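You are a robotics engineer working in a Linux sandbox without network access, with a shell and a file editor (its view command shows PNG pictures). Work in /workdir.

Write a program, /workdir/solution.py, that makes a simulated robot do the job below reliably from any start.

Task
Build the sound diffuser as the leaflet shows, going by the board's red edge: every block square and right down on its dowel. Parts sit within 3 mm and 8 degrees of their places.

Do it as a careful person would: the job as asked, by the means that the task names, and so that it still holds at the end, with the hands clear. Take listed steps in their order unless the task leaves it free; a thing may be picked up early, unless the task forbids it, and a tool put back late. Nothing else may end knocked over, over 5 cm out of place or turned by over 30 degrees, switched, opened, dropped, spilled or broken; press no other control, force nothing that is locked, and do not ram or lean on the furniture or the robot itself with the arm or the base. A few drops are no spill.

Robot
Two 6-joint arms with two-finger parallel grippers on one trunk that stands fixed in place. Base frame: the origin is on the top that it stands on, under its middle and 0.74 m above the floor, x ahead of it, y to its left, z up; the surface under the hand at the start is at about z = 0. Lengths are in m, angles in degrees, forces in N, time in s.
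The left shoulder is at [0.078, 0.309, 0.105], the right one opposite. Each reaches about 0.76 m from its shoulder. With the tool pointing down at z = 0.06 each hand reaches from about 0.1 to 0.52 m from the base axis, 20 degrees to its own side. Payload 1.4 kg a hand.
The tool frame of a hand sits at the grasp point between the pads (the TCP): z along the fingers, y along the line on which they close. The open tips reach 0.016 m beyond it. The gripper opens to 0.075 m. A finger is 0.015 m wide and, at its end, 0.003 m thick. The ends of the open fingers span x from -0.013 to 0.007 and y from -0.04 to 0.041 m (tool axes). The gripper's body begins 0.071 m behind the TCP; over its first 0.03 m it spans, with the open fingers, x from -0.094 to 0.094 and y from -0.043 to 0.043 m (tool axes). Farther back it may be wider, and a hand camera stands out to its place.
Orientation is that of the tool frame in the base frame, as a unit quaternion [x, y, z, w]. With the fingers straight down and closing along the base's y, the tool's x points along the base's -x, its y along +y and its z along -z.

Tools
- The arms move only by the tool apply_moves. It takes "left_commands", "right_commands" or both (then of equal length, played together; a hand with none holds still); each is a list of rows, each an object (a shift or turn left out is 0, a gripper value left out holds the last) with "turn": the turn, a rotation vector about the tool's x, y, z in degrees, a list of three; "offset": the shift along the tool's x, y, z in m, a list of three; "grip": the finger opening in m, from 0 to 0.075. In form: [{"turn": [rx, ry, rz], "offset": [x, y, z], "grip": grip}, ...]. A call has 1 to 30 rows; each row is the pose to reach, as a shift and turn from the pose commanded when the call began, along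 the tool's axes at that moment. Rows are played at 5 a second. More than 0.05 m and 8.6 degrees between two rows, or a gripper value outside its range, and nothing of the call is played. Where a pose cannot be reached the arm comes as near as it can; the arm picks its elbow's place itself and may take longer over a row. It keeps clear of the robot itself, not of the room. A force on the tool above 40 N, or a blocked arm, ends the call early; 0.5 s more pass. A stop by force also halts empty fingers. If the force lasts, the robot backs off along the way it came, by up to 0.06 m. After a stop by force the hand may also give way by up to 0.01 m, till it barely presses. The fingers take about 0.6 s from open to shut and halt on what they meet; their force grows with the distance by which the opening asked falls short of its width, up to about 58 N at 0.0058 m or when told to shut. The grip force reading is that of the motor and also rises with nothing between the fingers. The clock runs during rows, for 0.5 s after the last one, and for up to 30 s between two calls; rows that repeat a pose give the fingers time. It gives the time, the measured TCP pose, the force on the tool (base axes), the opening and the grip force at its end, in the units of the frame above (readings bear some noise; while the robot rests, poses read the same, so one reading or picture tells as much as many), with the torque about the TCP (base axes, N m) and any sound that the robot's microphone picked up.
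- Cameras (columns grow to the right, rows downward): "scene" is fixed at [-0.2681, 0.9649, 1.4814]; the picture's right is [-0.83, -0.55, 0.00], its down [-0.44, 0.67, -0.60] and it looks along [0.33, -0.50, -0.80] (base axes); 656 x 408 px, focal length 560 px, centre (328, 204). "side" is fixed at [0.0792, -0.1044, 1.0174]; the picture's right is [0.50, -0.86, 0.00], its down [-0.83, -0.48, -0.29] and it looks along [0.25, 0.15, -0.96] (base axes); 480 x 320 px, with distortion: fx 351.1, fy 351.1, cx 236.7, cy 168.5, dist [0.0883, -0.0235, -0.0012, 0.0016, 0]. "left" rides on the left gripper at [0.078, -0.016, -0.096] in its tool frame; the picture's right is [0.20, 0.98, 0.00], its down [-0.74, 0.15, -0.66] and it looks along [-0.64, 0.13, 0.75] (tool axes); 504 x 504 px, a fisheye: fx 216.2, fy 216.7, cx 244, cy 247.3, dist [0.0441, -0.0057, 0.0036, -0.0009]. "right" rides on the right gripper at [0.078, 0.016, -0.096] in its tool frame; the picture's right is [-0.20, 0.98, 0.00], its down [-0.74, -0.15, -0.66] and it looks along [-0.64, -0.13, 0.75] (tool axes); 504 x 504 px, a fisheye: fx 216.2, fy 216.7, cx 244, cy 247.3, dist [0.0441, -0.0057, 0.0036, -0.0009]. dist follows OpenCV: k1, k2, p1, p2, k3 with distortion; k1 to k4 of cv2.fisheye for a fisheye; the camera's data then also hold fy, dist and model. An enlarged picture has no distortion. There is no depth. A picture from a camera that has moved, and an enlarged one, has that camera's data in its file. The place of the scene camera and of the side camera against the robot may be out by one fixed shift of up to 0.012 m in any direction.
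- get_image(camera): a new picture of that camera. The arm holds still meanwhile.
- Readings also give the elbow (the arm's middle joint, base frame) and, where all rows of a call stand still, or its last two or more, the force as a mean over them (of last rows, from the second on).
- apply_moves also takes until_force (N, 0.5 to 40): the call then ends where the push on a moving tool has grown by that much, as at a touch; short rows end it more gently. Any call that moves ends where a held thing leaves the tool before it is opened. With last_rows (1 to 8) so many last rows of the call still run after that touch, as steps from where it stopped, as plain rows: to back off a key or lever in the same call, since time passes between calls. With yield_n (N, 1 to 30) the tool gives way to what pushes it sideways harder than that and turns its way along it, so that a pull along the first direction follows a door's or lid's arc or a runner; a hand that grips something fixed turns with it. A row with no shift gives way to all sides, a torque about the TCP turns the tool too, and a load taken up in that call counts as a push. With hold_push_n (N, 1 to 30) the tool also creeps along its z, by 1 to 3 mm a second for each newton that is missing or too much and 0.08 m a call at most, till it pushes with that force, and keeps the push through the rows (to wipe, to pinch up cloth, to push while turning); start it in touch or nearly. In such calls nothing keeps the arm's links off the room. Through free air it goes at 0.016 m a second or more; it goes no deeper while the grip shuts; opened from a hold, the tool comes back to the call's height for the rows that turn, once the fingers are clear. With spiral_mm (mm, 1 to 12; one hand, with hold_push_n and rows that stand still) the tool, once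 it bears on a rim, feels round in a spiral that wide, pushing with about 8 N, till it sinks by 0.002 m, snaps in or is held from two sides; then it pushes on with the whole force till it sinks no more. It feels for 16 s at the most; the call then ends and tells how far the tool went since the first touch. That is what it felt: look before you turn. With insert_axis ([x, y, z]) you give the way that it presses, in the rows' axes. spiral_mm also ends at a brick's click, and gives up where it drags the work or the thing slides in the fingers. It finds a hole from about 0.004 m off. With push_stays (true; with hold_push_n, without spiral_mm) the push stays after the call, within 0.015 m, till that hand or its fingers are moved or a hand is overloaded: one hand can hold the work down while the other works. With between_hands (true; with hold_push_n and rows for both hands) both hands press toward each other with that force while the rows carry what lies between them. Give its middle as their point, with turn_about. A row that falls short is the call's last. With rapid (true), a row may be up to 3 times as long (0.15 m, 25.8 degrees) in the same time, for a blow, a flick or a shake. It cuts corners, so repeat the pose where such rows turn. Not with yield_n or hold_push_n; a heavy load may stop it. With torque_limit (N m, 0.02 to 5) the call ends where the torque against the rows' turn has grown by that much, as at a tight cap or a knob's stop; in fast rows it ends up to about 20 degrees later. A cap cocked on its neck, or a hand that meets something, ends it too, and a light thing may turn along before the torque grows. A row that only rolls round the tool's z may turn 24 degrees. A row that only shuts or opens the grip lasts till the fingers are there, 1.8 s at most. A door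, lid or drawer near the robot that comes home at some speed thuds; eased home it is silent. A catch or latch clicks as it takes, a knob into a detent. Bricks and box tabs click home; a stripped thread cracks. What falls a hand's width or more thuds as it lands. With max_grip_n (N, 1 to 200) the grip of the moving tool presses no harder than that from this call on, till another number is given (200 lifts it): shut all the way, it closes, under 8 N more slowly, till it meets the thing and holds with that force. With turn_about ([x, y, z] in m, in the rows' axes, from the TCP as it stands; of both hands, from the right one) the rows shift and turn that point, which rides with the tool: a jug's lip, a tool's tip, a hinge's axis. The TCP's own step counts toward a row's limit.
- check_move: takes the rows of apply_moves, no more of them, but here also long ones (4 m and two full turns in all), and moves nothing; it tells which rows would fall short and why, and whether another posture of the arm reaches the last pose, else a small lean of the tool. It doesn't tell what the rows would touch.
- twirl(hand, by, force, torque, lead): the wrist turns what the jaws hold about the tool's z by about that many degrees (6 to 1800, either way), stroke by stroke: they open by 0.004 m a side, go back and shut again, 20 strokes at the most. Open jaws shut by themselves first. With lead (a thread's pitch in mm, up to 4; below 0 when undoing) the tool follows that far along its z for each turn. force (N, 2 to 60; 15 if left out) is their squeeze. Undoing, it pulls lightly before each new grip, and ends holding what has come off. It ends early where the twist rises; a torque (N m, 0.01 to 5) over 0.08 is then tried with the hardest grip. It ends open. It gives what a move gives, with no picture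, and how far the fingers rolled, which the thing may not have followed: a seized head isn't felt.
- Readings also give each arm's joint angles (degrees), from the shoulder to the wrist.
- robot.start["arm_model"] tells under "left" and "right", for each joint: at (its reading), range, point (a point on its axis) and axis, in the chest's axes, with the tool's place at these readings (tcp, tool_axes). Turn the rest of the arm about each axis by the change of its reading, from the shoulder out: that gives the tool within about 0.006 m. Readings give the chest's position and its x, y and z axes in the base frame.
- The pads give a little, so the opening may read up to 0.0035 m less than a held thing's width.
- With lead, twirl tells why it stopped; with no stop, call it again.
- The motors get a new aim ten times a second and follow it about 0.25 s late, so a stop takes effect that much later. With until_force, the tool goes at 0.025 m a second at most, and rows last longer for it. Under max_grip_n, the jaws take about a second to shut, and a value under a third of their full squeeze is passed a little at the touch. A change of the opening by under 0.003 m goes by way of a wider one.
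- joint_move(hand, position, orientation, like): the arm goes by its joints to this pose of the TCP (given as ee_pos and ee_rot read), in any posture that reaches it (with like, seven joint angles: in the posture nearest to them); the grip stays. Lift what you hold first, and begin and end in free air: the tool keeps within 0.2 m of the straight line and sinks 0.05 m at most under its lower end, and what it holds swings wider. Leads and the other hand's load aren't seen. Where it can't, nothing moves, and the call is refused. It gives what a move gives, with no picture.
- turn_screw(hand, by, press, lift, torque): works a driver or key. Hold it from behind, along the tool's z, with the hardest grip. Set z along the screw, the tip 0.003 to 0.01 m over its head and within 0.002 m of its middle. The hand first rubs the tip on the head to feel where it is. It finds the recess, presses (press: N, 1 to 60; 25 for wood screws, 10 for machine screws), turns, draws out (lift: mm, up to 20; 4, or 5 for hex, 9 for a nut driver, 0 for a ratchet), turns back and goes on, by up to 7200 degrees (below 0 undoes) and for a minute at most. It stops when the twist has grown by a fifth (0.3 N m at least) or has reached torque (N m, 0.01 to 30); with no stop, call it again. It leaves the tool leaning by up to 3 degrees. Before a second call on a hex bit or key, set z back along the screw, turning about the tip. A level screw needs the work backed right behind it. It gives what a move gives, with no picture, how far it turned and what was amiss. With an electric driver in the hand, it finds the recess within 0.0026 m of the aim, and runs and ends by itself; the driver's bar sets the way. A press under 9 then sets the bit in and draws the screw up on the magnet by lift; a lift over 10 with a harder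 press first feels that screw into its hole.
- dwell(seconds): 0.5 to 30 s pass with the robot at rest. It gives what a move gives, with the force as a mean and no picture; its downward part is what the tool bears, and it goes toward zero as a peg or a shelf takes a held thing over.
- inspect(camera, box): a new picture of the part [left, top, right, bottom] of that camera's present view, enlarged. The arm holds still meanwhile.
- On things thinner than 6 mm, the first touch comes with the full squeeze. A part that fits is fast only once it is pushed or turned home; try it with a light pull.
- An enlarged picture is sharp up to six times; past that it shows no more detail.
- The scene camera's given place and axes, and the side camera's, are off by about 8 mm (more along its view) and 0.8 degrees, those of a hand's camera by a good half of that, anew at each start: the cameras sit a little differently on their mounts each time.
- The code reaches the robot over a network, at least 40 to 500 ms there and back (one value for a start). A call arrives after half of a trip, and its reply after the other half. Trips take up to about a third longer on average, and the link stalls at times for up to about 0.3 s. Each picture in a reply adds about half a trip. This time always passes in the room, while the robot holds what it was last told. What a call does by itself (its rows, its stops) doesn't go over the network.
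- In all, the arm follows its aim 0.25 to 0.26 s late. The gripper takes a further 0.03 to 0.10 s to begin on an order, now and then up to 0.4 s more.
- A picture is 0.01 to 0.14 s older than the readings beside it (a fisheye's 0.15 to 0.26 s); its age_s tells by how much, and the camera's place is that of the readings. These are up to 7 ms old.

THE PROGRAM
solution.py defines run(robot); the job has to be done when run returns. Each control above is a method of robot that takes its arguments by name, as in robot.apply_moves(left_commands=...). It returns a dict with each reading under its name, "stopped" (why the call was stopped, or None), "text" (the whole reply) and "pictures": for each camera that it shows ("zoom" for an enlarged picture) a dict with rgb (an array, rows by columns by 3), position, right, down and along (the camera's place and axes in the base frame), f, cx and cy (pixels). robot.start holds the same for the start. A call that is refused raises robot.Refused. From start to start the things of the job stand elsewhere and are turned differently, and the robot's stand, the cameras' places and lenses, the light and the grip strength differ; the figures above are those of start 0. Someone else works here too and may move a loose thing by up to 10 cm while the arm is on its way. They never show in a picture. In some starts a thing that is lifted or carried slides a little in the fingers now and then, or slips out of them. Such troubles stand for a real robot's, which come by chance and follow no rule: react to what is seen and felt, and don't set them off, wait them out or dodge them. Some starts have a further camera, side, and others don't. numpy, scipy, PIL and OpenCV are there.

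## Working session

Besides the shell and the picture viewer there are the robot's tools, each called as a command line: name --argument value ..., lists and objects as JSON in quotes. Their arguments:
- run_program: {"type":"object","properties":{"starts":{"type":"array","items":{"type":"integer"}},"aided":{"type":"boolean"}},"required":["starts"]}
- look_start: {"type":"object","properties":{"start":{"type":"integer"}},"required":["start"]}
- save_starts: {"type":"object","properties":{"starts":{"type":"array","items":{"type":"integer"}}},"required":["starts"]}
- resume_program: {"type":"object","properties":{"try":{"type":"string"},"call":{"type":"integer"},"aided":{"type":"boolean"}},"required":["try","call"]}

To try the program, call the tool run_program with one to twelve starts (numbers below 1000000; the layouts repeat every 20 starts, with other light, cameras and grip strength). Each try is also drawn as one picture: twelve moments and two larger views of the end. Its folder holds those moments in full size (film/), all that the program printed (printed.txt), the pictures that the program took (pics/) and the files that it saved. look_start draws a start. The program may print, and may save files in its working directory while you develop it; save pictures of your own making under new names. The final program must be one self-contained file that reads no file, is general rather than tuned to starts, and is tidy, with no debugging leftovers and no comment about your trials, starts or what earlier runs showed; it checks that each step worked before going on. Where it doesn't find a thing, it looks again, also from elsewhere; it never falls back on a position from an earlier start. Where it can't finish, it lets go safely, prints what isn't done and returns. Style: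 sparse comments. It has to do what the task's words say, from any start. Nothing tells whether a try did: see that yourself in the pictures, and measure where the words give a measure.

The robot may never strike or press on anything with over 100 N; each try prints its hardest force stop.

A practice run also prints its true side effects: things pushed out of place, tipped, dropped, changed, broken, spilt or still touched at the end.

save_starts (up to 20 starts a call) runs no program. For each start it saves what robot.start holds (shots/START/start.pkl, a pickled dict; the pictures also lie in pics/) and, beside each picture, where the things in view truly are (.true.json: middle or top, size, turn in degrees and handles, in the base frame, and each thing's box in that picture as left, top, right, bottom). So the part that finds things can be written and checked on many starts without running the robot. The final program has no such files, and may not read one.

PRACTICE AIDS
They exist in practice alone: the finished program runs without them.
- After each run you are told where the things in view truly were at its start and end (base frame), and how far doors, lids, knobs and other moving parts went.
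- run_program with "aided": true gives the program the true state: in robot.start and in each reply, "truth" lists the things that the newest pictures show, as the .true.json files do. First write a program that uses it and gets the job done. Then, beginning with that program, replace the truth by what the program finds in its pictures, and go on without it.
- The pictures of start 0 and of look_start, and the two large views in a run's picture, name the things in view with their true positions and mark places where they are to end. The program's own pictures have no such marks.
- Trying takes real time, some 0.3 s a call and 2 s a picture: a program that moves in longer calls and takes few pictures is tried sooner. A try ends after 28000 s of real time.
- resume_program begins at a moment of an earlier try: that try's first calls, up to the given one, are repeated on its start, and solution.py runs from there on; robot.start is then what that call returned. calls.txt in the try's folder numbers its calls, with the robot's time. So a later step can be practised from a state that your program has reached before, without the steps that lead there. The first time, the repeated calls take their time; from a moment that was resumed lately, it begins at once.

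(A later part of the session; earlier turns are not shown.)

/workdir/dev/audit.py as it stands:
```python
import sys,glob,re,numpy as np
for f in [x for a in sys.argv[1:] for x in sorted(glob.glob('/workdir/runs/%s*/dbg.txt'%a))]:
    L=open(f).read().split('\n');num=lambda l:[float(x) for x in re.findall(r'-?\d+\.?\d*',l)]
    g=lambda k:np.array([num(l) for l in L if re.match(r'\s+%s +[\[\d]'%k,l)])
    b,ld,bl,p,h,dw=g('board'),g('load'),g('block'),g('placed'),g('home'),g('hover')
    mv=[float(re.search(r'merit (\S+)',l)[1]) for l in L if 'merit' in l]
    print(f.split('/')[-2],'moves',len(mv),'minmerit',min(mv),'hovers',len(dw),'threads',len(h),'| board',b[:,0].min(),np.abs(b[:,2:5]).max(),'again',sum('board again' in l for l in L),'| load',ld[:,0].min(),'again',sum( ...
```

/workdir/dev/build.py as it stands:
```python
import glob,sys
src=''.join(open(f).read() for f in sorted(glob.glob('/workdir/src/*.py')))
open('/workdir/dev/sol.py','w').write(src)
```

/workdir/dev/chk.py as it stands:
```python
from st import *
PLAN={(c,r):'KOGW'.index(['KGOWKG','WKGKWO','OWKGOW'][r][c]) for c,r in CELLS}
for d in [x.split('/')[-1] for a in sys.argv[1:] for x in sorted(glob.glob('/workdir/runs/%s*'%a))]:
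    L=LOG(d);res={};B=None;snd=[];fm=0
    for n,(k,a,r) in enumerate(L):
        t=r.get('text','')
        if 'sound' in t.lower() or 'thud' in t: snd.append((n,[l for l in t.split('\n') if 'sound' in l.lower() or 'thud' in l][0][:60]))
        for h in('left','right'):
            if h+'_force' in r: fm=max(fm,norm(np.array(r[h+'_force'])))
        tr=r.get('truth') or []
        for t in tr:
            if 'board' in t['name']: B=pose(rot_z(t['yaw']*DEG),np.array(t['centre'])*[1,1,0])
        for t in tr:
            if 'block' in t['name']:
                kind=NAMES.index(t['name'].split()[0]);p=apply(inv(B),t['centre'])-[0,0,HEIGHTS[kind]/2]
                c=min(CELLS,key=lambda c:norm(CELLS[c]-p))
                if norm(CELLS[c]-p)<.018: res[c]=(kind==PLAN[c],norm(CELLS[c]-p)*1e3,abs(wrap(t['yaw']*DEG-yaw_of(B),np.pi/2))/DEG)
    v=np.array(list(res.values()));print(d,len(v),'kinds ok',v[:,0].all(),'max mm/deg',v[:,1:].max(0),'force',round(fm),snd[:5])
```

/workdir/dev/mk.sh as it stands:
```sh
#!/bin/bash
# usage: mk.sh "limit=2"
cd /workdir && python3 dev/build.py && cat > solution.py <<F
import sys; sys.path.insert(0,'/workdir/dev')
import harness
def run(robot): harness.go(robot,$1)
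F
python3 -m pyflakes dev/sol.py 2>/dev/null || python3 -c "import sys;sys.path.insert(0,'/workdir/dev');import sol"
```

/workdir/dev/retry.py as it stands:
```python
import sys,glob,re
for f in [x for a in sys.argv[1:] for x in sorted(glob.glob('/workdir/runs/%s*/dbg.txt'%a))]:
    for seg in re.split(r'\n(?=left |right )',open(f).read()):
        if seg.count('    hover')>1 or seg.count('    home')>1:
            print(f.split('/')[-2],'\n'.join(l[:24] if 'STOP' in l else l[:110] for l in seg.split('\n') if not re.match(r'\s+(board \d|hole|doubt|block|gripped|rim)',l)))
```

```bash
cd /workdir && sed -n 260,520p src/5_job.py
```

```text
        super().__init__(robot)
        self.lost_at = []

    def pick(self, move):
        arm, block = move.arm, move.block
        self.use(arm)
        arm.travel(raised(block.T @ inv(move.hold), move.grip.depth + APPROACH), self.obstacles(), opening_for(move))
        view = arm.look()
        if not self.sight_block(view, block):
            self.blocks.remove(block)
            self.lost_at.append(block.middle)
            self.ask_less(block.kind)
            raise Trouble("a block is not where it was")
        gone = self.forget_absent([view], 0.25)
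        if gone:
            self.lost_at += [other.middle for other in gone]
            raise Trouble("a block beside it has been moved")
        if self.find_hole([view], block):
            raise Trouble("a block is the other way round")
        T = block.T @ inv(move.hold)
        arm.settle(raised(T, move.grip.depth + 0.016), PAD, move.grip.play / 5)
        arm.move(T, step=0.007)
        if arm.T[2, 3] > T[2, 3] + 0.007:
            raise Trouble("the fingers met something")
        arm.settle(T, PAD, 0.0015, 2)
        hold = inv(arm.T) @ block.T
        arm.grip(0.0)
        print("    gripped", arm.opening, (to_twist(inv(T) @ arm.T) * MM_DEG).round(1))  # DBG
        if abs(arm.opening - grip_width(block, move.hold) + 0.0012) > 0.0015:
            arm.grip(opening_for(move))
            raise Trouble("the grip missed")
        # The pads square the block and centre it; only its place and turn in their plane remain.
        arm.load, arm.hold = block, from_twist(to_twist(hold @ inv(move.hold)) * [1, 0, 1, 0, 1, 0]) @ move.hold
        hemmed = [other.top() - block.bottom() for other in self.resting() if block.gap([other]) < 0.008]
        if arm.rise(max([0.014] + hemmed) + 0.006) or not arm.holds():
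            raise Trouble("the block did not come up")

    def sight(self, arm):
        """Looks at the board and the load together, and tells whether the load was made out."""
        if not arm.holds():
            raise Trouble("the block slipped out")
        view = arm.look()
        if not self.sight_board(view):
            raise Trouble("the board is not where it was")
        return self.sight_load(view)

    def place(self, move):
        arm, block, cell = move.arm, move.block, move.cell
        foot, rim, yaw = np.array([0, 0, -block.half[2]]), self.rim(cell), yaw_of(move.goal)

        def above(height, shift=(0, 0)):
            return pose(p=rot_z(heading_of(arm.T)) @ [*shift, height]) @ self.seat(cell, yaw) @ inv(arm.hold)

        def offset():
            return apply(arm.T @ arm.hold, foot) - apply(self.board, CELLS[cell])

        def show(label):  # DBG
            print("    %-8s" % label, (offset() * 1e3).round(1), (to_twist(inv(self.seat(cell, yaw)) @ arm.T @ arm.hold)[3:] / DEG).round(1), arm.force)  # DBG

        def lower(force):
            """Between the neighbours, down to the dowel's top."""
            arm.settle(above(rim + 0.004), apply(arm.hold, foot), 0.0015)
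            show("rim")  # DBG
            arm.feel(above(DOWEL + 0.005), 0.005, force)
            show("between")  # DBG
            self.sight(arm)
            return offset()[2] < DOWEL + 0.009 and norm(offset()[:2]) < 0.006

        def thread(shift, force):
            arm.settle(above(DOWEL + 0.004, shift), apply(arm.hold, foot), 0.001)
            show("dowel")  # DBG
            if arm.feel(above(-0.004, shift), 0.0035, force) and offset()[2] < 0.007 and arm.holds():
                show("touch")  # DBG
                arm.line(above(-0.004, shift), step=0.003, free=False)
            show("home")  # DBG
            if not arm.holds():
                raise Trouble("the block slipped out")
            return offset()[2] < 0.003

        for attempt in range(5):
            if attempt and offset()[2] < rim + 0.01:
                arm.rise(rim + 0.015 - offset()[2])
            hover = arm.within_reach(above(rim + HOVER))
            if hover is None:
                raise Trouble("the block cannot be set on as it is held")
            arm.travel(arm.model(hover), self.obstacles())
            if not self.sight(arm):
                raise Trouble("the block is not seen in the fingers")
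            show("hover")  # DBG
            if self.merit(arm, above(0), RELEASE, rim + 0.005, self.obstacles()) < -0.3:
                raise Trouble("the block cannot be set on as it is held")
            force = 7 + 4 * attempt
            if norm(offset()[:2]) > 0.03 or not lower(force):
                continue
            if any(thread(shift, force) for shift in PROBES[:1 + 2 * attempt]):
                break
        else:
            self.missed_seats += [(arm, move.tilt, cell)] * 2
            raise Trouble("the block would not go on its dowel")
        arm.grip(RELEASE)
        arm.load = None
        self.count_as_placed(block, cell, self.seat(cell, yaw))
        arm.rise(move.grip.depth + 0.025)
        view = arm.look()
        if not self.sight_board(view, block) or not self.check_seat(view, block):
            raise Trouble("a block does not sit right")

    def count_as_placed(self, block, cell, T):
        block.cell, block.T, block.on_board = cell, T, inv(self.board) @ T

    def check_seat(self, view, block):
        """Whether a block sits square and right down; if not, it counts as loose again."""
        cov = spread((0.7, 0.7, 3), (0.3, 0.3, 5))
        fit = fit_block([view], block.kind, block.T, cov, self.resting(block), (8, 4, 2))
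        seat = self.seat(block.cell, yaw_of(fit.T))
        off = to_twist(inv(seat) @ fit.T)
        print("    placed %.2f/%d" % (fit.support, fit.count), (off * MM_DEG).round(1))  # DBG
        if fit.support < 0.6:
            self.blocks.remove(block)
            self.lost_at.append(block.middle)
            return False
        if norm(off[:3]) > 0.0035 or abs(off[5]) > 5 * DEG:
            block.cell, block.T = None, fit.T
            return False
        self.count_as_placed(block, block.cell, seat @ from_twist(off * [0.5, 0.5, 0, 0, 0, 1]))
        return True

    def put_down(self, move):
        arm, block = move.arm, move.block
        arm.travel(raised(move.goal, 0.022) @ inv(arm.hold), self.obstacles())
        if not arm.holds():
            raise Trouble("the block slipped out")
        self.sight_load(arm.look())
        for force in (8, 14):
            arm.feel(raised(move.goal, -0.006) @ inv(arm.hold), 0.0035, force)
            if (arm.T @ arm.hold - move.goal)[2, 3] < 0.004:
                break
        print("    down", ((arm.T @ arm.hold - move.goal)[:3, 3] * 1e3).round(1), arm.force)  # DBG
        block.T = pose(move.goal[:3, :3], (arm.T @ arm.hold)[:3, 3] + [0, 0, 0.001])
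        arm.grip(opening_for(move))
        arm.load = None
        arm.rise(block.top() + 0.025 - apply(arm.T, PAD)[2])

    def perform(self, move):
        T = move.block.T @ inv(move.hold)  # DBG
        print(move.arm.hand, NAMES[move.block.kind], move.block.middle.round(3), round(heading_of(T) / DEG), round(tilt_of(T) / DEG), move.cell or move.goal[:3, 3].round(3), round(heading_of(move.goal @ inv(move.hold)) / DEG), round(tilt_of(move.goal @ inv(move.hold)) / DEG), "merit %.2f friction %.1f call" % (move.merit, move.arm.friction), move.arm.robot.n)  # DBG
        try:
            self.pick(move)
        except Trouble:
            self.missed_grasps.append((move.arm, move.block.T @ inv(move.hold)))
            raise
        if move.cell:
            self.place(move)
        else:
            self.put_down(move)

    def let_go(self):
        """Takes the working hand up and, if it holds a block, puts that down on a free place."""
        arm = self.active
        if arm.load and not arm.holds():
            self.blocks.remove(arm.load)
            self.lost_at.append(arm.T[:3, 3])
            arm.load = None
        if not arm.load and arm.opening < 0.045:
            arm.grip(0.05)
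        arm.rise(max(0.03, 0.16 - arm.T[2, 3]))
        if arm.load:
            arm.load.T, things = arm.T @ arm.hold, self.obstacles()
            held = Move(1.0, arm, arm.load, None, None, ANY_GRIPS[0], arm.hold, None, None)
            move = best_move(self.to_spots(held, 0, self.free_spots(things, arm.T[:3, 3], 10), things), 0)
            if not move:
                raise Trouble("there is no place to put the block down")
            self.put_down(move)

    def inspect_board(self, turns=(-25, 25)):
        """Looks the board over and checks each block on it in the view that shows it best."""
        views = [view for view in self.look_round(self.board[:3, 3], turns) if self.sight_board(view)]
        if not views:
            raise Trouble("the board was not found again")
        for block, cell in itertools.product(self.loose(), self.open_cells()):
            seat = self.seat(cell, yaw_of(block.T))
            off = to_twist(inv(seat) @ block.T)
            if block.kind == self.plan[cell] and norm(off[:3]) < 0.005 and norm(off[3:]) < 6 * DEG:
                self.count_as_placed(block, cell, seat)
        for block in list(self.placed().values()):
            counts = [len(unhidden(view, box_marks(view, block.T, block.half, block.kind), self.resting(block), 0.002))
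                      for view in views]
            if max(counts) >= 25:
                self.check_seat(views[np.argmax(counts)], block)

    def recover(self):
        self.let_go()
        points = [p * [1, 1, 0] for p in self.lost_at[::-1]] or [self.active.T[:3, 3] * [1, 1, 0]]
        if not self.missing():
            points += [block.middle for block in self.forget_absent(self.look_round(points[0]))]
        if self.board_box(1).distance(points[0]) < 0.05:
            for view in self.look_round(self.board[:3, 3], (0,)):
                self.sight_board(view)
        around = [points[0] + 0.14 * rot_z(a)[:, 0] for a in QUARTERS]
        self.search(points + around + [np.array([0.3, y, 0]) for y in np.arange(0.6, -0.4, -0.18)])
        if self.board_box(1).distance(points[0]) < 0.05:
            self.inspect_board()
        self.lost_at = []

    def step(self, after_trouble):
        """Does the next thing and tells whether the diffuser stands finished."""
        if not self.clutter:
            self.survey()
        elif after_trouble or self.lost_at:
            self.recover()
        if self.open_cells():
            self.perform(self.choose())
            if len(self.placed()) >= LIMIT: return True  # DBG
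            return False
        self.inspect_board()
        return not self.open_cells()

    def build(self):
        in_a_row = 0
        for _ in range(90):
            try:
                if self.step(in_a_row > 0):
                    return
                in_a_row = 0
            except FAILURES:
                print("  TROUBLE", repr(__import__("sys").exc_info()[1]), "call", self.arms[0].robot.n)  # DBG
                if not isinstance(__import__("sys").exc_info()[1], Trouble): print("CRASH", __import__("traceback").format_exc())  # DBG
                in_a_row += 1
                if in_a_row > (6 if self.clutter else 2):
                    raise
        raise Trouble("too much went wrong")

    def finish(self):
        for _ in range(3):
            try:
                if self.clutter and self.open_cells():
                    self.let_go()
                if self.active:
                    self.park(self.active)
                return
            except FAILURES as failure:
                print(f"The hand is not clear yet: {failure}.")


def run(robot):
    job = Job(robot)
    try:
        job.build()
    except FAILURES as failure:
        print(f"Not done: {failure}. Dowels without their block (column, row from the red edge): {job.open_cells()}")
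    job.finish()
```

```bash
cd /workdir && dev/mk.sh "limit=99" && cat solution.py && free -m && df -h . | tail -1 && ps aux | grep python | head
```

```text
import sys; sys.path.insert(0,'/workdir/dev')
import harness
def run(robot): harness.go(robot,limit=99)
               total        used        free      shared  buff/cache   available
Mem:            3984         367        1537          13        2317        3617
Swap:              0           0           0
/dev/vda        252G   17G   65G  21% /
agent    13059  0.0  0.0   4320  2664 ?        S    06:46   0:00 grep python
```

run_program --starts '[206,207,208,209,215,218,220,221,224,225]' --aided true

```text
start 206: the program ran to its end; ended at 677 s after 373 calls; force stops 0; side effects: none; picture: runs/025_start206/film.png
truly, at the start (base frame, m): diffuser board middle [0.308, 0.157, 0.018], turned -100.0 degrees; short diffuser block middle [0.287, 0.517, 0.019], turned -90.0 degrees; short diffuser block middle [0.284, -0.071, 0.019], turned -91.0 degrees; short diffuser block middle [0.284, 0.445, 0.019], turned -94.0 degrees; short diffuser block middle [0.287, -0.147, 0.019], turned -92.0 degrees; short diffuser block middle [0.288, 0.372, 0.019], turned -87.0 degrees; medium diffuser block middle [0.284, -0.232, 0.032], turned -123.0 degrees; medium diffuser block middle [0.357, 0.517, 0.032], turned -90.0 degrees; medium diffuser block middle [0.361, -0.071, 0.032], turned -93.0 degrees; medium diffuser block middle [0.36, 0.444, 0.032], turned -92.0 degrees; long diffuser block middle [0.36, -0.147, 0.044], turned -94.0 degrees; long diffuser block middle [0.357, 0.371, 0.044], turned -90.0 degrees; long diffuser block middle [0.358, -0.218, 0.044], turned -91.0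 degrees; long diffuser block middle [0.431, 0.517, 0.044], turned -93.0 degrees; tall diffuser block middle [0.432, -0.073, 0.057], turned -88.0 degrees; tall diffuser block middle [0.431, 0.446, 0.057], turned -88.0 degrees
truly, at the end (base frame, m): diffuser board middle [0.308, 0.157, 0.018], turned -100.0 degrees; short diffuser block middle [0.31, 0.136, 0.036], turned 170.0 degrees; short diffuser block middle [0.291, 0.264, 0.036], turned -10.0 degrees; short diffuser block middle [0.358, 0.17, 0.036], turned -99.0 degrees; short diffuser block middle [0.263, 0.102, 0.036], turned -9.0 degrees; short diffuser block middle [0.325, 0.217, 0.036], turned -100.0 degrees; medium diffuser block middle [0.297, 0.055, 0.049], turned -100.0 degrees; medium diffuser block middle [0.372, 0.25, 0.049], turned -100.0 degrees; medium diffuser block middle [0.278, 0.183, 0.049], turned -100.0 degrees; long diffuser block middle [0.256, 0.062, 0.061], turned -9.0 degrees; long diffuser block middle [0.318, 0.176, 0.061], turned -99.0 degrees; long diffuser block middle [0.351, 0.129, 0.061], turned -10.0 degrees; long diffuser block middle [0.284, 0.224, 0.061], turned -100.0 degrees; tall diffuser block middle [0.332, 0.258, 0.074], turned -10.0 degrees; tall diffuser block middle [0.304, 0.096, 0.074], turned -100.0 degrees; tall diffuser block middle [0.271, 0.143, 0.074], turned -9.0 degrees

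placed 18
calls 373 sim 676.6 real 892 cpu 67 MB 267

start 207: the program ran to its end; ended at 644 s after 389 calls; force stops 0; side effects: none; picture: runs/025_start207/film.png
truly, at the start (base frame, m): diffuser board middle [0.283, 0.202, 0.018], turned -96.0 degrees; short diffuser block middle [0.237, 0.567, 0.019], turned -90.0 degrees; short diffuser block middle [0.245, -0.046, 0.019], turned -91.0 degrees; short diffuser block middle [0.234, 0.495, 0.019], turned -94.0 degrees; short diffuser block middle [0.247, -0.122, 0.019], turned -93.0 degrees; short diffuser block middle [0.238, 0.422, 0.019], turned -87.0 degrees; medium diffuser block middle [0.259, -0.201, 0.032], turned 110.0 degrees; medium diffuser block middle [0.305, 0.585, 0.032], turned 176.0 degrees; medium diffuser block middle [0.321, -0.047, 0.032], turned -94.0 degrees; medium diffuser block middle [0.31, 0.494, 0.032], turned -92.0 degrees; long diffuser block middle [0.321, -0.122, 0.044], turned -94.0 degrees; long diffuser block middle [0.327, 0.413, 0.044], turned -172.0 degrees; long diffuser block middle [0.323, -0.208, 0.044], turned -130.0 degrees; long diffuser block middle [0.381, 0.567, 0.044], turned -93.0 degrees; tall diffuser block middle [0.393, -0.049, 0.057], turned -88.0 degrees; tall diffuser block middle [0.381, 0.496, 0.057], turned -88.0 degrees
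truly, at the end (base frame, m): diffuser board middle [0.283, 0.202, 0.018], turned -96.0 degrees; short diffuser block middle [0.259, 0.308, 0.036], turned 174.0 degrees; short diffuser block middle [0.296, 0.263, 0.036], turned -6.0 degrees; short diffuser block middle [0.286, 0.182, 0.036], turned 174.0 degrees; short diffuser block middle [0.241, 0.145, 0.036], turned -6.0 degrees; short diffuser block middle [0.332, 0.218, 0.036], turned -96.0 degrees; medium diffuser block middle [0.278, 0.1, 0.049], turned 174.0 degrees; medium diffuser block middle [0.323, 0.136, 0.049], turned 84.0 degrees; medium diffuser block middle [0.34, 0.299, 0.049], turned -96.0 degrees; medium diffuser block middle [0.25, 0.227, 0.049], turned -96.0 degrees; long diffuser block middle [0.291, 0.222, 0.061], turned -96.0 degrees; long diffuser block middle [0.237, 0.105, 0.061], turned 174.0 degrees; long diffuser block middle [0.327, 0.177, 0.061], turned -97.0 degrees; long diffuser block middle [0.255, 0.267, 0.061], turned -96.0 degrees; tall diffuser block middle [0.336, 0.258, 0.074], turned -6.0 degrees; tall diffuser block middle [0.282, 0.141, 0.074], turned -96.0 degrees

placed 18
calls 389 sim 644.4 real 886 cpu 66 MB 262

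start 208: the program ran to its end; ended at 679 s after 412 calls; force stops 0; side effects: none; picture: runs/025_start208/film.png
truly, at the start (base frame, m): diffuser board middle [0.27, 0.303, 0.018], turned -88.0 degrees; short diffuser block middle [0.237, 0.667, 0.019], turned -90.0 degrees; short diffuser block middle [0.235, 0.082, 0.019], turned -96.0 degrees; short diffuser block middle [0.234, 0.595, 0.019], turned -94.0 degrees; short diffuser block middle [0.232, 0.006, 0.019], turned -97.0 degrees; short diffuser block middle [0.238, 0.522, 0.019], turned -87.0 degrees; medium diffuser block middle [0.225, -0.066, 0.032], turned -95.0 degrees; medium diffuser block middle [0.321, 0.677, 0.032], turned -88.0 degrees; medium diffuser block middle [0.311, 0.076, 0.032], turned -98.0 degrees; medium diffuser block middle [0.31, 0.594, 0.032], turned -92.0 degrees; long diffuser block middle [0.305, 0.0, 0.044], turned -98.0 degrees; long diffuser block middle [0.307, 0.521, 0.044], turned -90.0 degrees; long diffuser block middle [0.297, -0.07, 0.044], turned -96.0 degrees; long diffuser block middle [0.381, 0.667, 0.044], turned -93.0 degrees; tall diffuser block middle [0.382, 0.068, 0.057], turned -92.0 degrees; tall diffuser block middle [0.381, 0.596, 0.057], turned -88.0 degrees
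truly, at the end (base frame, m): diffuser board middle [0.27, 0.303, 0.018], turned -88.0 degrees; short diffuser block middle [0.231, 0.405, 0.036], turned -178.0 degrees; short diffuser block middle [0.276, 0.283, 0.036], turned 3.0 degrees; short diffuser block middle [0.237, 0.24, 0.036], turned -178.0 degrees; short diffuser block middle [0.316, 0.326, 0.036], turned -88.0 degrees; short diffuser block middle [0.273, 0.365, 0.036], turned -87.0 degrees; medium diffuser block middle [0.319, 0.244, 0.049], turned 2.0 degrees; medium diffuser block middle [0.234, 0.322, 0.049], turned 3.0 degrees; medium diffuser block middle [0.313, 0.408, 0.049], turned -88.0 degrees; medium diffuser block middle [0.28, 0.201, 0.049], turned -178.0 degrees; long diffuser block middle [0.239, 0.199, 0.061], turned -87.0 degrees; long diffuser block middle [0.318, 0.285, 0.061], turned -88.0 degrees; long diffuser block middle [0.275, 0.324, 0.061], turned -87.0 degrees; long diffuser block middle [0.232, 0.364, 0.061], turned -88.0 degrees; tall diffuser block middle [0.321, 0.203, 0.074], turned -88.0 degrees; tall diffuser block middle [0.278, 0.242, 0.074], turned -88.0 degrees
  TROUBLE Trouble('a block is not where it was') call 190
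placed 18
calls 412 sim 679.2 real 959 cpu 88 MB 274

start 209: the program ran to its end; ended at 591 s after 358 calls; force stops 0; side effects: none; picture: runs/025_start209/film.png
truly, at the start (base frame, m): diffuser board middle [0.27, 0.056, 0.018], turned -76.0 degrees; short diffuser block middle [0.237, 0.467, 0.019], turned -90.0 degrees; short diffuser block middle [0.23, -0.166, 0.019], turned -91.0 degrees; short diffuser block middle [0.234, 0.395, 0.019], turned -94.0 degrees; short diffuser block middle [0.232, -0.242, 0.019], turned -92.0 degrees; short diffuser block middle [0.238, 0.322, 0.019], turned -87.0 degrees; medium diffuser block middle [0.23, -0.314, 0.032], turned -90.0 degrees; medium diffuser block middle [0.307, 0.467, 0.032], turned -90.0 degrees; medium diffuser block middle [0.306, -0.167, 0.032], turned -94.0 degrees; medium diffuser block middle [0.31, 0.394, 0.032], turned -92.0 degrees; long diffuser block middle [0.306, -0.242, 0.044], turned -94.0 degrees; long diffuser block middle [0.307, 0.321, 0.044], turned -90.0 degrees; long diffuser block middle [0.303, -0.313, 0.044], turned -92.0 degrees; long diffuser block middle [0.381, 0.467, 0.044], turned -93.0 degrees; tall diffuser block middle [0.377, -0.169, 0.057], turned -88.0 degrees; tall diffuser block middle [0.381, 0.396, 0.057], turned -88.0 degrees
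truly, at the end (base frame, m): diffuser board middle [0.27, 0.056, 0.018], turned -76.0 degrees; short diffuser block middle [0.261, 0.118, 0.036], turned -165.0 degrees; short diffuser block middle [0.251, -0.011, 0.036], turned -76.0 degrees; short diffuser block middle [0.281, 0.038, 0.036], turned -166.0 degrees; short diffuser block middle [0.211, 0.147, 0.036], turned 15.0 degrees; short diffuser block middle [0.31, 0.088, 0.036], turned -165.0 degrees; medium diffuser block middle [0.301, -0.042, 0.049], turned 14.0 degrees; medium diffuser block middle [0.291, 0.167, 0.049], turned -76.0 degrees; medium diffuser block middle [0.331, 0.009, 0.049], turned -75.0 degrees; medium diffuser block middle [0.231, 0.068, 0.049], turned -166.0 degrees; long diffuser block middle [0.221, 0.108, 0.061], turned 14.0 degrees; long diffuser block middle [0.321, 0.048, 0.061], turned -166.0 degrees; long diffuser block middle [0.261, -0.051, 0.061], turned -76.0 degrees; long diffuser block middle [0.271, 0.078, 0.061], turned -166.0 degrees; tall diffuser block middle [0.241, 0.028, 0.074], turned -76.0 degrees; tall diffuser block middle [0.251, 0.157, 0.074], turned -166.0 degrees

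placed 18
calls 358 sim 590.7 real 841 cpu 71 MB 272

start 215: the program ran to its end; ended at 778 s after 396 calls; force stops 0; side effects: none; picture: runs/025_start215/film.png
truly, at the start (base frame, m): diffuser board middle [0.274, 0.094, 0.018], turned 96.0 degrees; short diffuser block middle [0.193, 0.48, 0.019], turned 36.0 degrees; short diffuser block middle [0.185, -0.127, 0.019], turned -92.0 degrees; short diffuser block middle [0.184, 0.395, 0.019], turned -94.0 degrees; short diffuser block middle [0.186, -0.203, 0.019], turned -93.0 degrees; short diffuser block middle [0.188, 0.322, 0.019], turned -87.0 degrees; medium diffuser block middle [0.184, -0.275, 0.032], turned -91.0 degrees; medium diffuser block middle [0.262, 0.478, 0.032], turned 76.0 degrees; medium diffuser block middle [0.262, -0.128, 0.032], turned -94.0 degrees; medium diffuser block middle [0.26, 0.394, 0.032], turned -92.0 degrees; long diffuser block middle [0.26, -0.204, 0.044], turned -95.0 degrees; long diffuser block middle [0.257, 0.321, 0.044], turned -90.0 degrees; long diffuser block middle [0.257, -0.275, 0.044], turned -92.0 degrees; long diffuser block middle [0.331, 0.467, 0.044], turned -93.0 degrees; tall diffuser block middle [0.333, -0.131, 0.057], turned -88.0 degrees; tall diffuser block middle [0.331, 0.396, 0.057], turned -88.0 degrees
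truly, at the end (base frame, m): diffuser board middle [0.274, 0.094, 0.018], turned 96.0 degrees; short diffuser block middle [0.275, 0.032, 0.036], turned -84.0 degrees; short diffuser block middle [0.32, -0.004, 0.036], turned 96.0 degrees; short diffuser block middle [0.23, 0.069, 0.036], turned 6.0 degrees; short diffuser block middle [0.266, 0.114, 0.036], turned 96.0 degrees; medium diffuser block middle [0.239, -0.013, 0.049], turned -84.0 degrees; medium diffuser block middle [0.311, 0.078, 0.049], turned -84.0 degrees; medium diffuser block middle [0.221, 0.15, 0.049], turned 6.0 degrees; medium diffuser block middle [0.258, 0.196, 0.049], turned -83.0 degrees; long diffuser block middle [0.316, 0.037, 0.061], turned 6.0 degrees; long diffuser block middle [0.298, 0.2, 0.061], turned -84.0 degrees; long diffuser block middle [0.226, 0.11, 0.061], turned 6.0 degrees; long diffuser block middle [0.27, 0.073, 0.061], turned -174.0 degrees; tall diffuser block middle [0.307, 0.119, 0.074], turned 6.0 degrees; tall diffuser block middle [0.262, 0.155, 0.074], turned -84.0 degrees; tall diffuser block middle [0.234, 0.028, 0.074], turned 6.0 degrees
  TROUBLE Trouble('a block is not where it was') call 192
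placed 18
calls 396 sim 778.3 real 1009 cpu 80 MB 276

start 218: the program ran to its end; ended at 720 s after 397 calls; force stops 0; side effects: none; picture: runs/025_start218/film.png
truly, at the start (base frame, m): diffuser board middle [0.21, 0.196, 0.018], turned -90.0 degrees; short diffuser block middle [0.187, 0.567, 0.019], turned -90.0 degrees; short diffuser block middle [0.181, -0.046, 0.019], turned -89.0 degrees; short diffuser block middle [0.184, 0.495, 0.019], turned -94.0 degrees; short diffuser block middle [0.186, -0.122, 0.019], turned -90.0 degrees; short diffuser block middle [0.188, 0.422, 0.019], turned -87.0 degrees; medium diffuser block middle [0.188, -0.194, 0.032], turned -88.0 degrees; medium diffuser block middle [0.257, 0.567, 0.032], turned -90.0 degrees; medium diffuser block middle [0.257, -0.043, 0.032], turned -91.0 degrees; medium diffuser block middle [0.26, 0.494, 0.032], turned -92.0 degrees; long diffuser block middle [0.243, -0.112, 0.044], turned -101.0 degrees; long diffuser block middle [0.257, 0.421, 0.044], turned -90.0 degrees; long diffuser block middle [0.26, -0.19, 0.044], turned -89.0 degrees; long diffuser block middle [0.331, 0.567, 0.044], turned -93.0 degrees; tall diffuser block middle [0.328, -0.042, 0.057], turned -85.0 degrees; tall diffuser block middle [0.331, 0.496, 0.057], turned -88.0 degrees
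truly, at the end (base frame, m): diffuser board middle [0.21, 0.196, 0.018], turned -90.0 degrees; short diffuser block middle [0.215, 0.258, 0.036], turned 91.0 degrees; short diffuser block middle [0.257, 0.217, 0.036], turned 0.0 degrees; short diffuser block middle [0.174, 0.298, 0.036], turned 91.0 degrees; short diffuser block middle [0.175, 0.135, 0.036], turned 1.0 degrees; short diffuser block middle [0.216, 0.176, 0.036], turned -89.0 degrees; medium diffuser block middle [0.217, 0.094, 0.049], turned 1.0 degrees; medium diffuser block middle [0.257, 0.135, 0.049], turned -180.0 degrees; medium diffuser block middle [0.256, 0.299, 0.049], turned -90.0 degrees; medium diffuser block middle [0.175, 0.217, 0.049], turned -89.0 degrees; long diffuser block middle [0.176, 0.094, 0.061], turned 0.0 degrees; long diffuser block middle [0.174, 0.257, 0.061], turned -90.0 degrees; long diffuser block middle [0.257, 0.176, 0.061], turned 0.0 degrees; long diffuser block middle [0.216, 0.217, 0.061], turned -89.0 degrees; tall diffuser block middle [0.215, 0.299, 0.074], turned 1.0 degrees; tall diffuser block middle [0.217, 0.135, 0.074], turned -89.0 degrees

placed 18
calls 397 sim 720.1 real 1003 cpu 78 MB 274

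start 220: the program ran to its end; ended at 694 s after 358 calls; force stops 0; side effects: none; picture: runs/025_start220/film.png
truly, at the start (base frame, m): diffuser board middle [0.317, 0.164, 0.018], turned -93.0 degrees; short diffuser block middle [0.299, 0.539, 0.019], turned 174.0 degrees; short diffuser block middle [0.292, -0.077, 0.019], turned -92.0 degrees; short diffuser block middle [0.284, 0.445, 0.019], turned -94.0 degrees; short diffuser block middle [0.294, -0.153, 0.019], turned -93.0 degrees; short diffuser block middle [0.288, 0.372, 0.019], turned -87.0 degrees; medium diffuser block middle [0.292, -0.226, 0.032], turned -91.0 degrees; medium diffuser block middle [0.357, 0.517, 0.032], turned -90.0 degrees; medium diffuser block middle [0.358, -0.084, 0.032], turned -166.0 degrees; medium diffuser block middle [0.36, 0.444, 0.032], turned -92.0 degrees; long diffuser block middle [0.368, -0.154, 0.044], turned -95.0 degrees; long diffuser block middle [0.357, 0.371, 0.044], turned -90.0 degrees; long diffuser block middle [0.378, -0.248, 0.044], turned 80.0 degrees; long diffuser block middle [0.431, 0.517, 0.044], turned -93.0 degrees; tall diffuser block middle [0.44, -0.081, 0.057], turned -88.0 degrees; tall diffuser block middle [0.431, 0.446, 0.057], turned -88.0 degrees
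truly, at the end (base frame, m): diffuser board middle [0.317, 0.164, 0.018], turned -93.0 degrees; short diffuser block middle [0.322, 0.144, 0.036], turned 178.0 degrees; short diffuser block middle [0.286, 0.268, 0.036], turned -93.0 degrees; short diffuser block middle [0.365, 0.183, 0.036], turned -93.0 degrees; short diffuser block middle [0.279, 0.105, 0.036], turned -3.0 degrees; short diffuser block middle [0.326, 0.225, 0.036], turned -92.0 degrees; medium diffuser block middle [0.318, 0.062, 0.049], turned -3.0 degrees; medium diffuser block middle [0.361, 0.101, 0.049], turned -92.0 degrees; medium diffuser block middle [0.369, 0.264, 0.049], turned -93.0 degrees; medium diffuser block middle [0.283, 0.186, 0.049], turned -93.0 degrees; long diffuser block middle [0.363, 0.142, 0.061], turned -3.0 degrees; long diffuser block middle [0.324, 0.185, 0.061], turned -92.0 degrees; long diffuser block middle [0.277, 0.064, 0.061], turned 87.0 degrees; long diffuser block middle [0.285, 0.227, 0.061], turned -92.0 degrees; tall diffuser block middle [0.32, 0.103, 0.074], turned -3.0 degrees; tall diffuser block middle [0.367, 0.223, 0.074], turned -92.0 degrees
  TROUBLE Trouble('a block is not where it was') call 165
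placed 18
calls 358 sim 694.1 real 898 cpu 67 MB 269

start 221: the program ran to its end; ended at 628 s after 372 calls; force stops 0; side effects: none; picture: runs/025_start221/film.png
truly, at the start (base frame, m): diffuser board middle [0.291, 0.2, 0.018], turned -80.0 degrees; short diffuser block middle [0.237, 0.567, 0.019], turned -90.0 degrees; short diffuser block middle [0.219, -0.029, 0.019], turned -92.0 degrees; short diffuser block middle [0.234, 0.495, 0.019], turned -94.0 degrees; short diffuser block middle [0.221, -0.105, 0.019], turned -93.0 degrees; short diffuser block middle [0.238, 0.422, 0.019], turned -87.0 degrees; medium diffuser block middle [0.219, -0.178, 0.032], turned -91.0 degrees; medium diffuser block middle [0.307, 0.567, 0.032], turned -90.0 degrees; medium diffuser block middle [0.296, -0.031, 0.032], turned -94.0 degrees; medium diffuser block middle [0.31, 0.494, 0.032], turned -92.0 degrees; long diffuser block middle [0.295, -0.106, 0.044], turned -95.0 degrees; long diffuser block middle [0.307, 0.421, 0.044], turned -90.0 degrees; long diffuser block middle [0.291, -0.177, 0.044], turned -92.0 degrees; long diffuser block middle [0.381, 0.567, 0.044], turned -93.0 degrees; tall diffuser block middle [0.367, -0.033, 0.057], turned -88.0 degrees; tall diffuser block middle [0.381, 0.496, 0.057], turned -88.0 degrees
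truly, at the end (base frame, m): diffuser board middle [0.291, 0.2, 0.018], turned -80.0 degrees; short diffuser block middle [0.238, 0.295, 0.036], turned 100.0 degrees; short diffuser block middle [0.286, 0.262, 0.036], turned 10.0 degrees; short diffuser block middle [0.3, 0.181, 0.036], turned -170.0 degrees; short diffuser block middle [0.267, 0.134, 0.036], turned 10.0 degrees; short diffuser block middle [0.333, 0.229, 0.036], turned -79.0 degrees; medium diffuser block middle [0.315, 0.101, 0.049], turned 10.0 degrees; medium diffuser block middle [0.348, 0.148, 0.049], turned -81.0 degrees; medium diffuser block middle [0.319, 0.31, 0.049], turned -80.0 degrees; medium diffuser block middle [0.253, 0.214, 0.049], turned -80.0 degrees; long diffuser block middle [0.293, 0.221, 0.061], turned -80.0 degrees; long diffuser block middle [0.341, 0.188, 0.061], turned -81.0 degrees; long diffuser block middle [0.275, 0.093, 0.061], turned -80.0 degrees; long diffuser block middle [0.246, 0.254, 0.061], turned -79.0 degrees; tall diffuser block middle [0.26, 0.174, 0.074], turned -80.0 degrees; tall diffuser block middle [0.308, 0.141, 0.074], turned -79.0 degrees

placed 18
calls 372 sim 628.2 real 882 cpu 64 MB 270

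start 224: the program ran to its end; ended at 729 s after 399 calls; force stops 0; side effects: none; picture: runs/025_start224/film.png
truly, at the start (base frame, m): diffuser board middle [0.236, 0.143, 0.018], turned -87.0 degrees; short diffuser block middle [0.191, 0.53, 0.019], turned -10.0 degrees; short diffuser block middle [0.184, -0.071, 0.019], turned -91.0 degrees; short diffuser block middle [0.184, 0.445, 0.019], turned -94.0 degrees; short diffuser block middle [0.187, -0.147, 0.019], turned -92.0 degrees; short diffuser block middle [0.188, 0.372, 0.019], turned -87.0 degrees; medium diffuser block middle [0.186, -0.219, 0.032], turned -90.0 degrees; medium diffuser block middle [0.257, 0.517, 0.032], turned -90.0 degrees; medium diffuser block middle [0.261, -0.071, 0.032], turned -93.0 degrees; medium diffuser block middle [0.26, 0.444, 0.032], turned -92.0 degrees; long diffuser block middle [0.26, -0.147, 0.044], turned -94.0 degrees; long diffuser block middle [0.257, 0.371, 0.044], turned -90.0 degrees; long diffuser block middle [0.257, -0.209, 0.044], turned 38.0 degrees; long diffuser block middle [0.331, 0.517, 0.044], turned -93.0 degrees; tall diffuser block middle [0.332, -0.073, 0.057], turned -88.0 degrees; tall diffuser block middle [0.331, 0.446, 0.057], turned -88.0 degrees
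truly, at the end (base frame, m): diffuser board middle [0.236, 0.143, 0.018], turned -87.0 degrees; short diffuser block middle [0.243, 0.123, 0.036], turned -178.0 degrees; short diffuser block middle [0.24, 0.205, 0.036], turned 2.0 degrees; short diffuser block middle [0.282, 0.165, 0.036], turned -177.0 degrees; short diffuser block middle [0.204, 0.08, 0.036], turned 2.0 degrees; short diffuser block middle [0.197, 0.244, 0.036], turned 92.0 degrees; medium diffuser block middle [0.247, 0.041, 0.049], turned 2.0 degrees; medium diffuser block middle [0.286, 0.084, 0.049], turned -178.0 degrees; medium diffuser block middle [0.2, 0.162, 0.049], turned 2.0 degrees; medium diffuser block middle [0.278, 0.248, 0.049], turned -87.0 degrees; long diffuser block middle [0.284, 0.124, 0.061], turned 2.0 degrees; long diffuser block middle [0.241, 0.164, 0.061], turned -88.0 degrees; long diffuser block middle [0.206, 0.039, 0.061], turned 3.0 degrees; long diffuser block middle [0.198, 0.203, 0.061], turned -87.0 degrees; tall diffuser block middle [0.237, 0.246, 0.074], turned -88.0 degrees; tall diffuser block middle [0.245, 0.082, 0.074], turned -177.0 degrees

placed 18
calls 399 sim 728.5 real 985 cpu 72 MB 272

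start 225: the program ran to its end; ended at 684 s after 381 calls; force stops 0; side effects: none; picture: runs/025_start225/film.png
truly, at the start (base frame, m): diffuser board middle [0.333, 0.176, 0.018], turned -74.0 degrees; short diffuser block middle [0.285, 0.567, 0.019], turned -90.0 degrees; short diffuser block middle [0.288, -0.053, 0.019], turned -1.0 degrees; short diffuser block middle [0.282, 0.495, 0.019], turned -93.0 degrees; short diffuser block middle [0.288, -0.14, 0.019], turned -89.0 degrees; short diffuser block middle [0.286, 0.422, 0.019], turned -87.0 degrees; medium diffuser block middle [0.291, -0.212, 0.032], turned -87.0 degrees; medium diffuser block middle [0.355, 0.568, 0.032], turned -89.0 degrees; medium diffuser block middle [0.358, -0.06, 0.032], turned -90.0 degrees; medium diffuser block middle [0.359, 0.495, 0.032], turned -92.0 degrees; long diffuser block middle [0.362, -0.135, 0.044], turned -91.0 degrees; long diffuser block middle [0.356, 0.422, 0.044], turned -90.0 degrees; long diffuser block middle [0.363, -0.206, 0.044], turned -88.0 degrees; long diffuser block middle [0.429, 0.567, 0.044], turned -93.0 degrees; tall diffuser block middle [0.429, -0.057, 0.057], turned -84.0 degrees; tall diffuser block middle [0.429, 0.497, 0.057], turned -87.0 degrees
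truly, at the end (base frame, m): diffuser board middle [0.333, 0.176, 0.018], turned -74.0 degrees; short diffuser block middle [0.344, 0.158, 0.036], turned -164.0 degrees; short diffuser block middle [0.271, 0.265, 0.036], turned 106.0 degrees; short diffuser block middle [0.372, 0.208, 0.036], turned -74.0 degrees; short diffuser block middle [0.315, 0.108, 0.036], turned -74.0 degrees; short diffuser block middle [0.322, 0.237, 0.036], turned -74.0 degrees; medium diffuser block middle [0.367, 0.08, 0.049], turned -74.0 degrees; medium diffuser block middle [0.395, 0.13, 0.049], turned -74.0 degrees; medium diffuser block middle [0.35, 0.287, 0.049], turned -74.0 degrees; medium diffuser block middle [0.294, 0.186, 0.049], turned -75.0 degrees; long diffuser block middle [0.333, 0.198, 0.061], turned 16.0 degrees; long diffuser block middle [0.283, 0.226, 0.061], turned -74.0 degrees; long diffuser block middle [0.327, 0.068, 0.061], turned -74.0 degrees; long diffuser block middle [0.383, 0.169, 0.061], turned -164.0 degrees; tall diffuser block middle [0.356, 0.119, 0.074], turned 16.0 degrees; tall diffuser block middle [0.304, 0.147, 0.074], turned -164.0 degrees

placed 18
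calls 381 sim 684.2 real 893 cpu 73 MB 268
```

```bash
cd /workdir && python3 dev/audit.py 025 2>&1 | tail -40; python3 dev/chk.py 025 2>&1 | tail -14; python3 dev/retry.py 025 | tail -20
```

```text
025_start206 moves 18 minmerit 0.74 hovers 19 threads 19 | board 0.93 4.6 again 0 | load 0.79 again 2 | block 1.36 4.6 | placed 0.84 1.3 1.0 | home 1.5 | stock [17, 18]
025_start207 moves 18 minmerit 0.59 hovers 20 threads 20 | board 0.91 2.0 again 0 | load 0.59 again 4 | block 1.34 3.2 | placed 0.92 1.1 1.1 | home 1.9 | stock [17, 18]
025_start208 moves 20 minmerit 0.38 hovers 19 threads 19 | board 0.88 1.5 again 0 | load 0.8 again 1 | block 0.0 10.2 | placed 0.86 1.2 2.2 | home 2.3 | stock [13, 16, 17, 18, 18]
025_start209 moves 19 minmerit 0.53 hovers 18 threads 18 | board 0.91 2.1 again 0 | load 0.86 again 0 | block 1.46 2.9 | placed 0.93 1.3 1.1 | home 1.3 | stock [18]
025_start215 moves 20 minmerit 0.5 hovers 18 threads 18 | board 0.9 2.6 again 0 | load 0.68 again 3 | block 0.09 11.1 | placed 0.82 0.9 0.8 | home 2.5 | stock [17, 17, 18, 18]
025_start218 moves 19 minmerit 0.43 hovers 20 threads 19 | board 0.91 2.7 again 0 | load 0.5 again 6 | block 1.33 2.6 | placed 0.85 1.4 0.8 | home 6.5 | stock [18]
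025_start220 moves 19 minmerit 0.63 hovers 18 threads 18 | board 0.91 3.2 again 0 | load 0.76 again 5 | block 0.09 10.2 | placed 0.92 1.1 1.0 | home 1.3 | stock [18, 18]
025_start221 moves 18 minmerit 0.59 hovers 18 threads 18 | board 0.91 2.0 again 0 | load 0.89 again 1 | block 1.42 3.6 | placed 0.91 1.7 1.3 | home 2.2 | stock [18]
025_start224 moves 19 minmerit 0.5 hovers 19 threads 19 | board 0.88 2.1 again 0 | load 0.78 again 2 | block 1.42 2.8 | placed 0.92 1.5 1.6 | home 1.9 | stock [18]
025_start225 moves 20 minmerit 0.51 hovers 18 threads 18 | board 0.92 4.1 again 0 | load 0.88 again 0 | block 1.35 3.1 | placed 0.85 1.2 0.9 | home 1.7 | stock [18]
025_start206 15 kinds ok True max mm/deg [1.2 1. ] force 16 []
025_start207 15 kinds ok True max mm/deg [1.5 1. ] force 17 []
025_start208 15 kinds ok True max mm/deg [1.3 1. ] force 17 []
025_start209 15 kinds ok True max mm/deg [1.4 1. ] force 16 []
025_start215 15 kinds ok True max mm/deg [1.3 1. ] force 22 []
025_start218 15 kinds ok True max mm/deg [1.4 1. ] force 22 []
025_start220 15 kinds ok True max mm/deg [1.6 1. ] force 17 []
025_start221 15 kinds ok True max mm/deg [1.2 1. ] force 19 []
025_start224 15 kinds ok True max mm/deg [1.2 1. ] force 18 []
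025_start225 15 kinds ok True max mm/deg [1.7 1. ] force 17 []
    load 0.97/59 [-0.3  0.1 -0.2  0.  -0.2 -0. ]
    dowel    [-0.2  0.5 18.1] [ 0.1 -0.1 -0.1] [1.4 4.6 0.5]
    home     [-0.6 -0.  -0.8] [-0.1 -0.1  0. ] [2.  2.3 7.2]
    placed 1.00/75 [ 0.1  0.1 -0.1  0.  -0.4  0.3]
025_start224 left tall [ 0.341 -0.072  0.057] 3 38 (0, 1) 3 38 merit 0.75 friction 2.5 call 325
    load 0.96/94 [0.8 0.1 0.2 0.1 0.2 0.1]
    hover    [ -1.2  -0.6 106.8] [0.2 0.4 0. ] [ 1.3 -1.1  0.3]
    between  [-0.3 -1.7 18.6] [-0.4 -0.1 -0.2] [2.8 1.  2.2]
    load 0.89/67 [-0.2 -0.1 -0.  -0.   0.2  0. ]
    dowel    [-0.2 -0.6 18. ] [-0.2  0.  -0.1] [ 0.1 -0.1  0.1]
    STOP left stopped in
    home     [ 2.   0.3 10.6] [ 0.1 -0.4 -0. ] [-0.2 -0.4  1.5]
    load 0.86/88 [-1.2  0.1 -0.2  0.   0.2 -0. ]
    load again 0.98/84 0.09 [-1.2  0.   0.7 -0.2  2.1  0.1]
    hover    [ -3.7   0.2 107.9] [-0.   1.6  0.2] [-1.   0.7 -3.2]
    between  [ 1.1  0.5 21.4] [ 0.2 -0.2  0.1] [2.5 0.7 0.8]
    load 1.00/45 [-1.2 -0.4  0.  -0.3  0.1  0.1]
    dowel    [-0.2  0.2 18.2] [ 0.  -0.1  0.1] [ 1.2 -1.   1.6]
    home     [ 1.9  0.1 -1.2] [ 0.4 -0.4 -0.4] [-1.8  1.   8.7]
    placed 0.95/70 [-0.1 -0.3 -0.1  0.1 -0.3 -0.7]
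```

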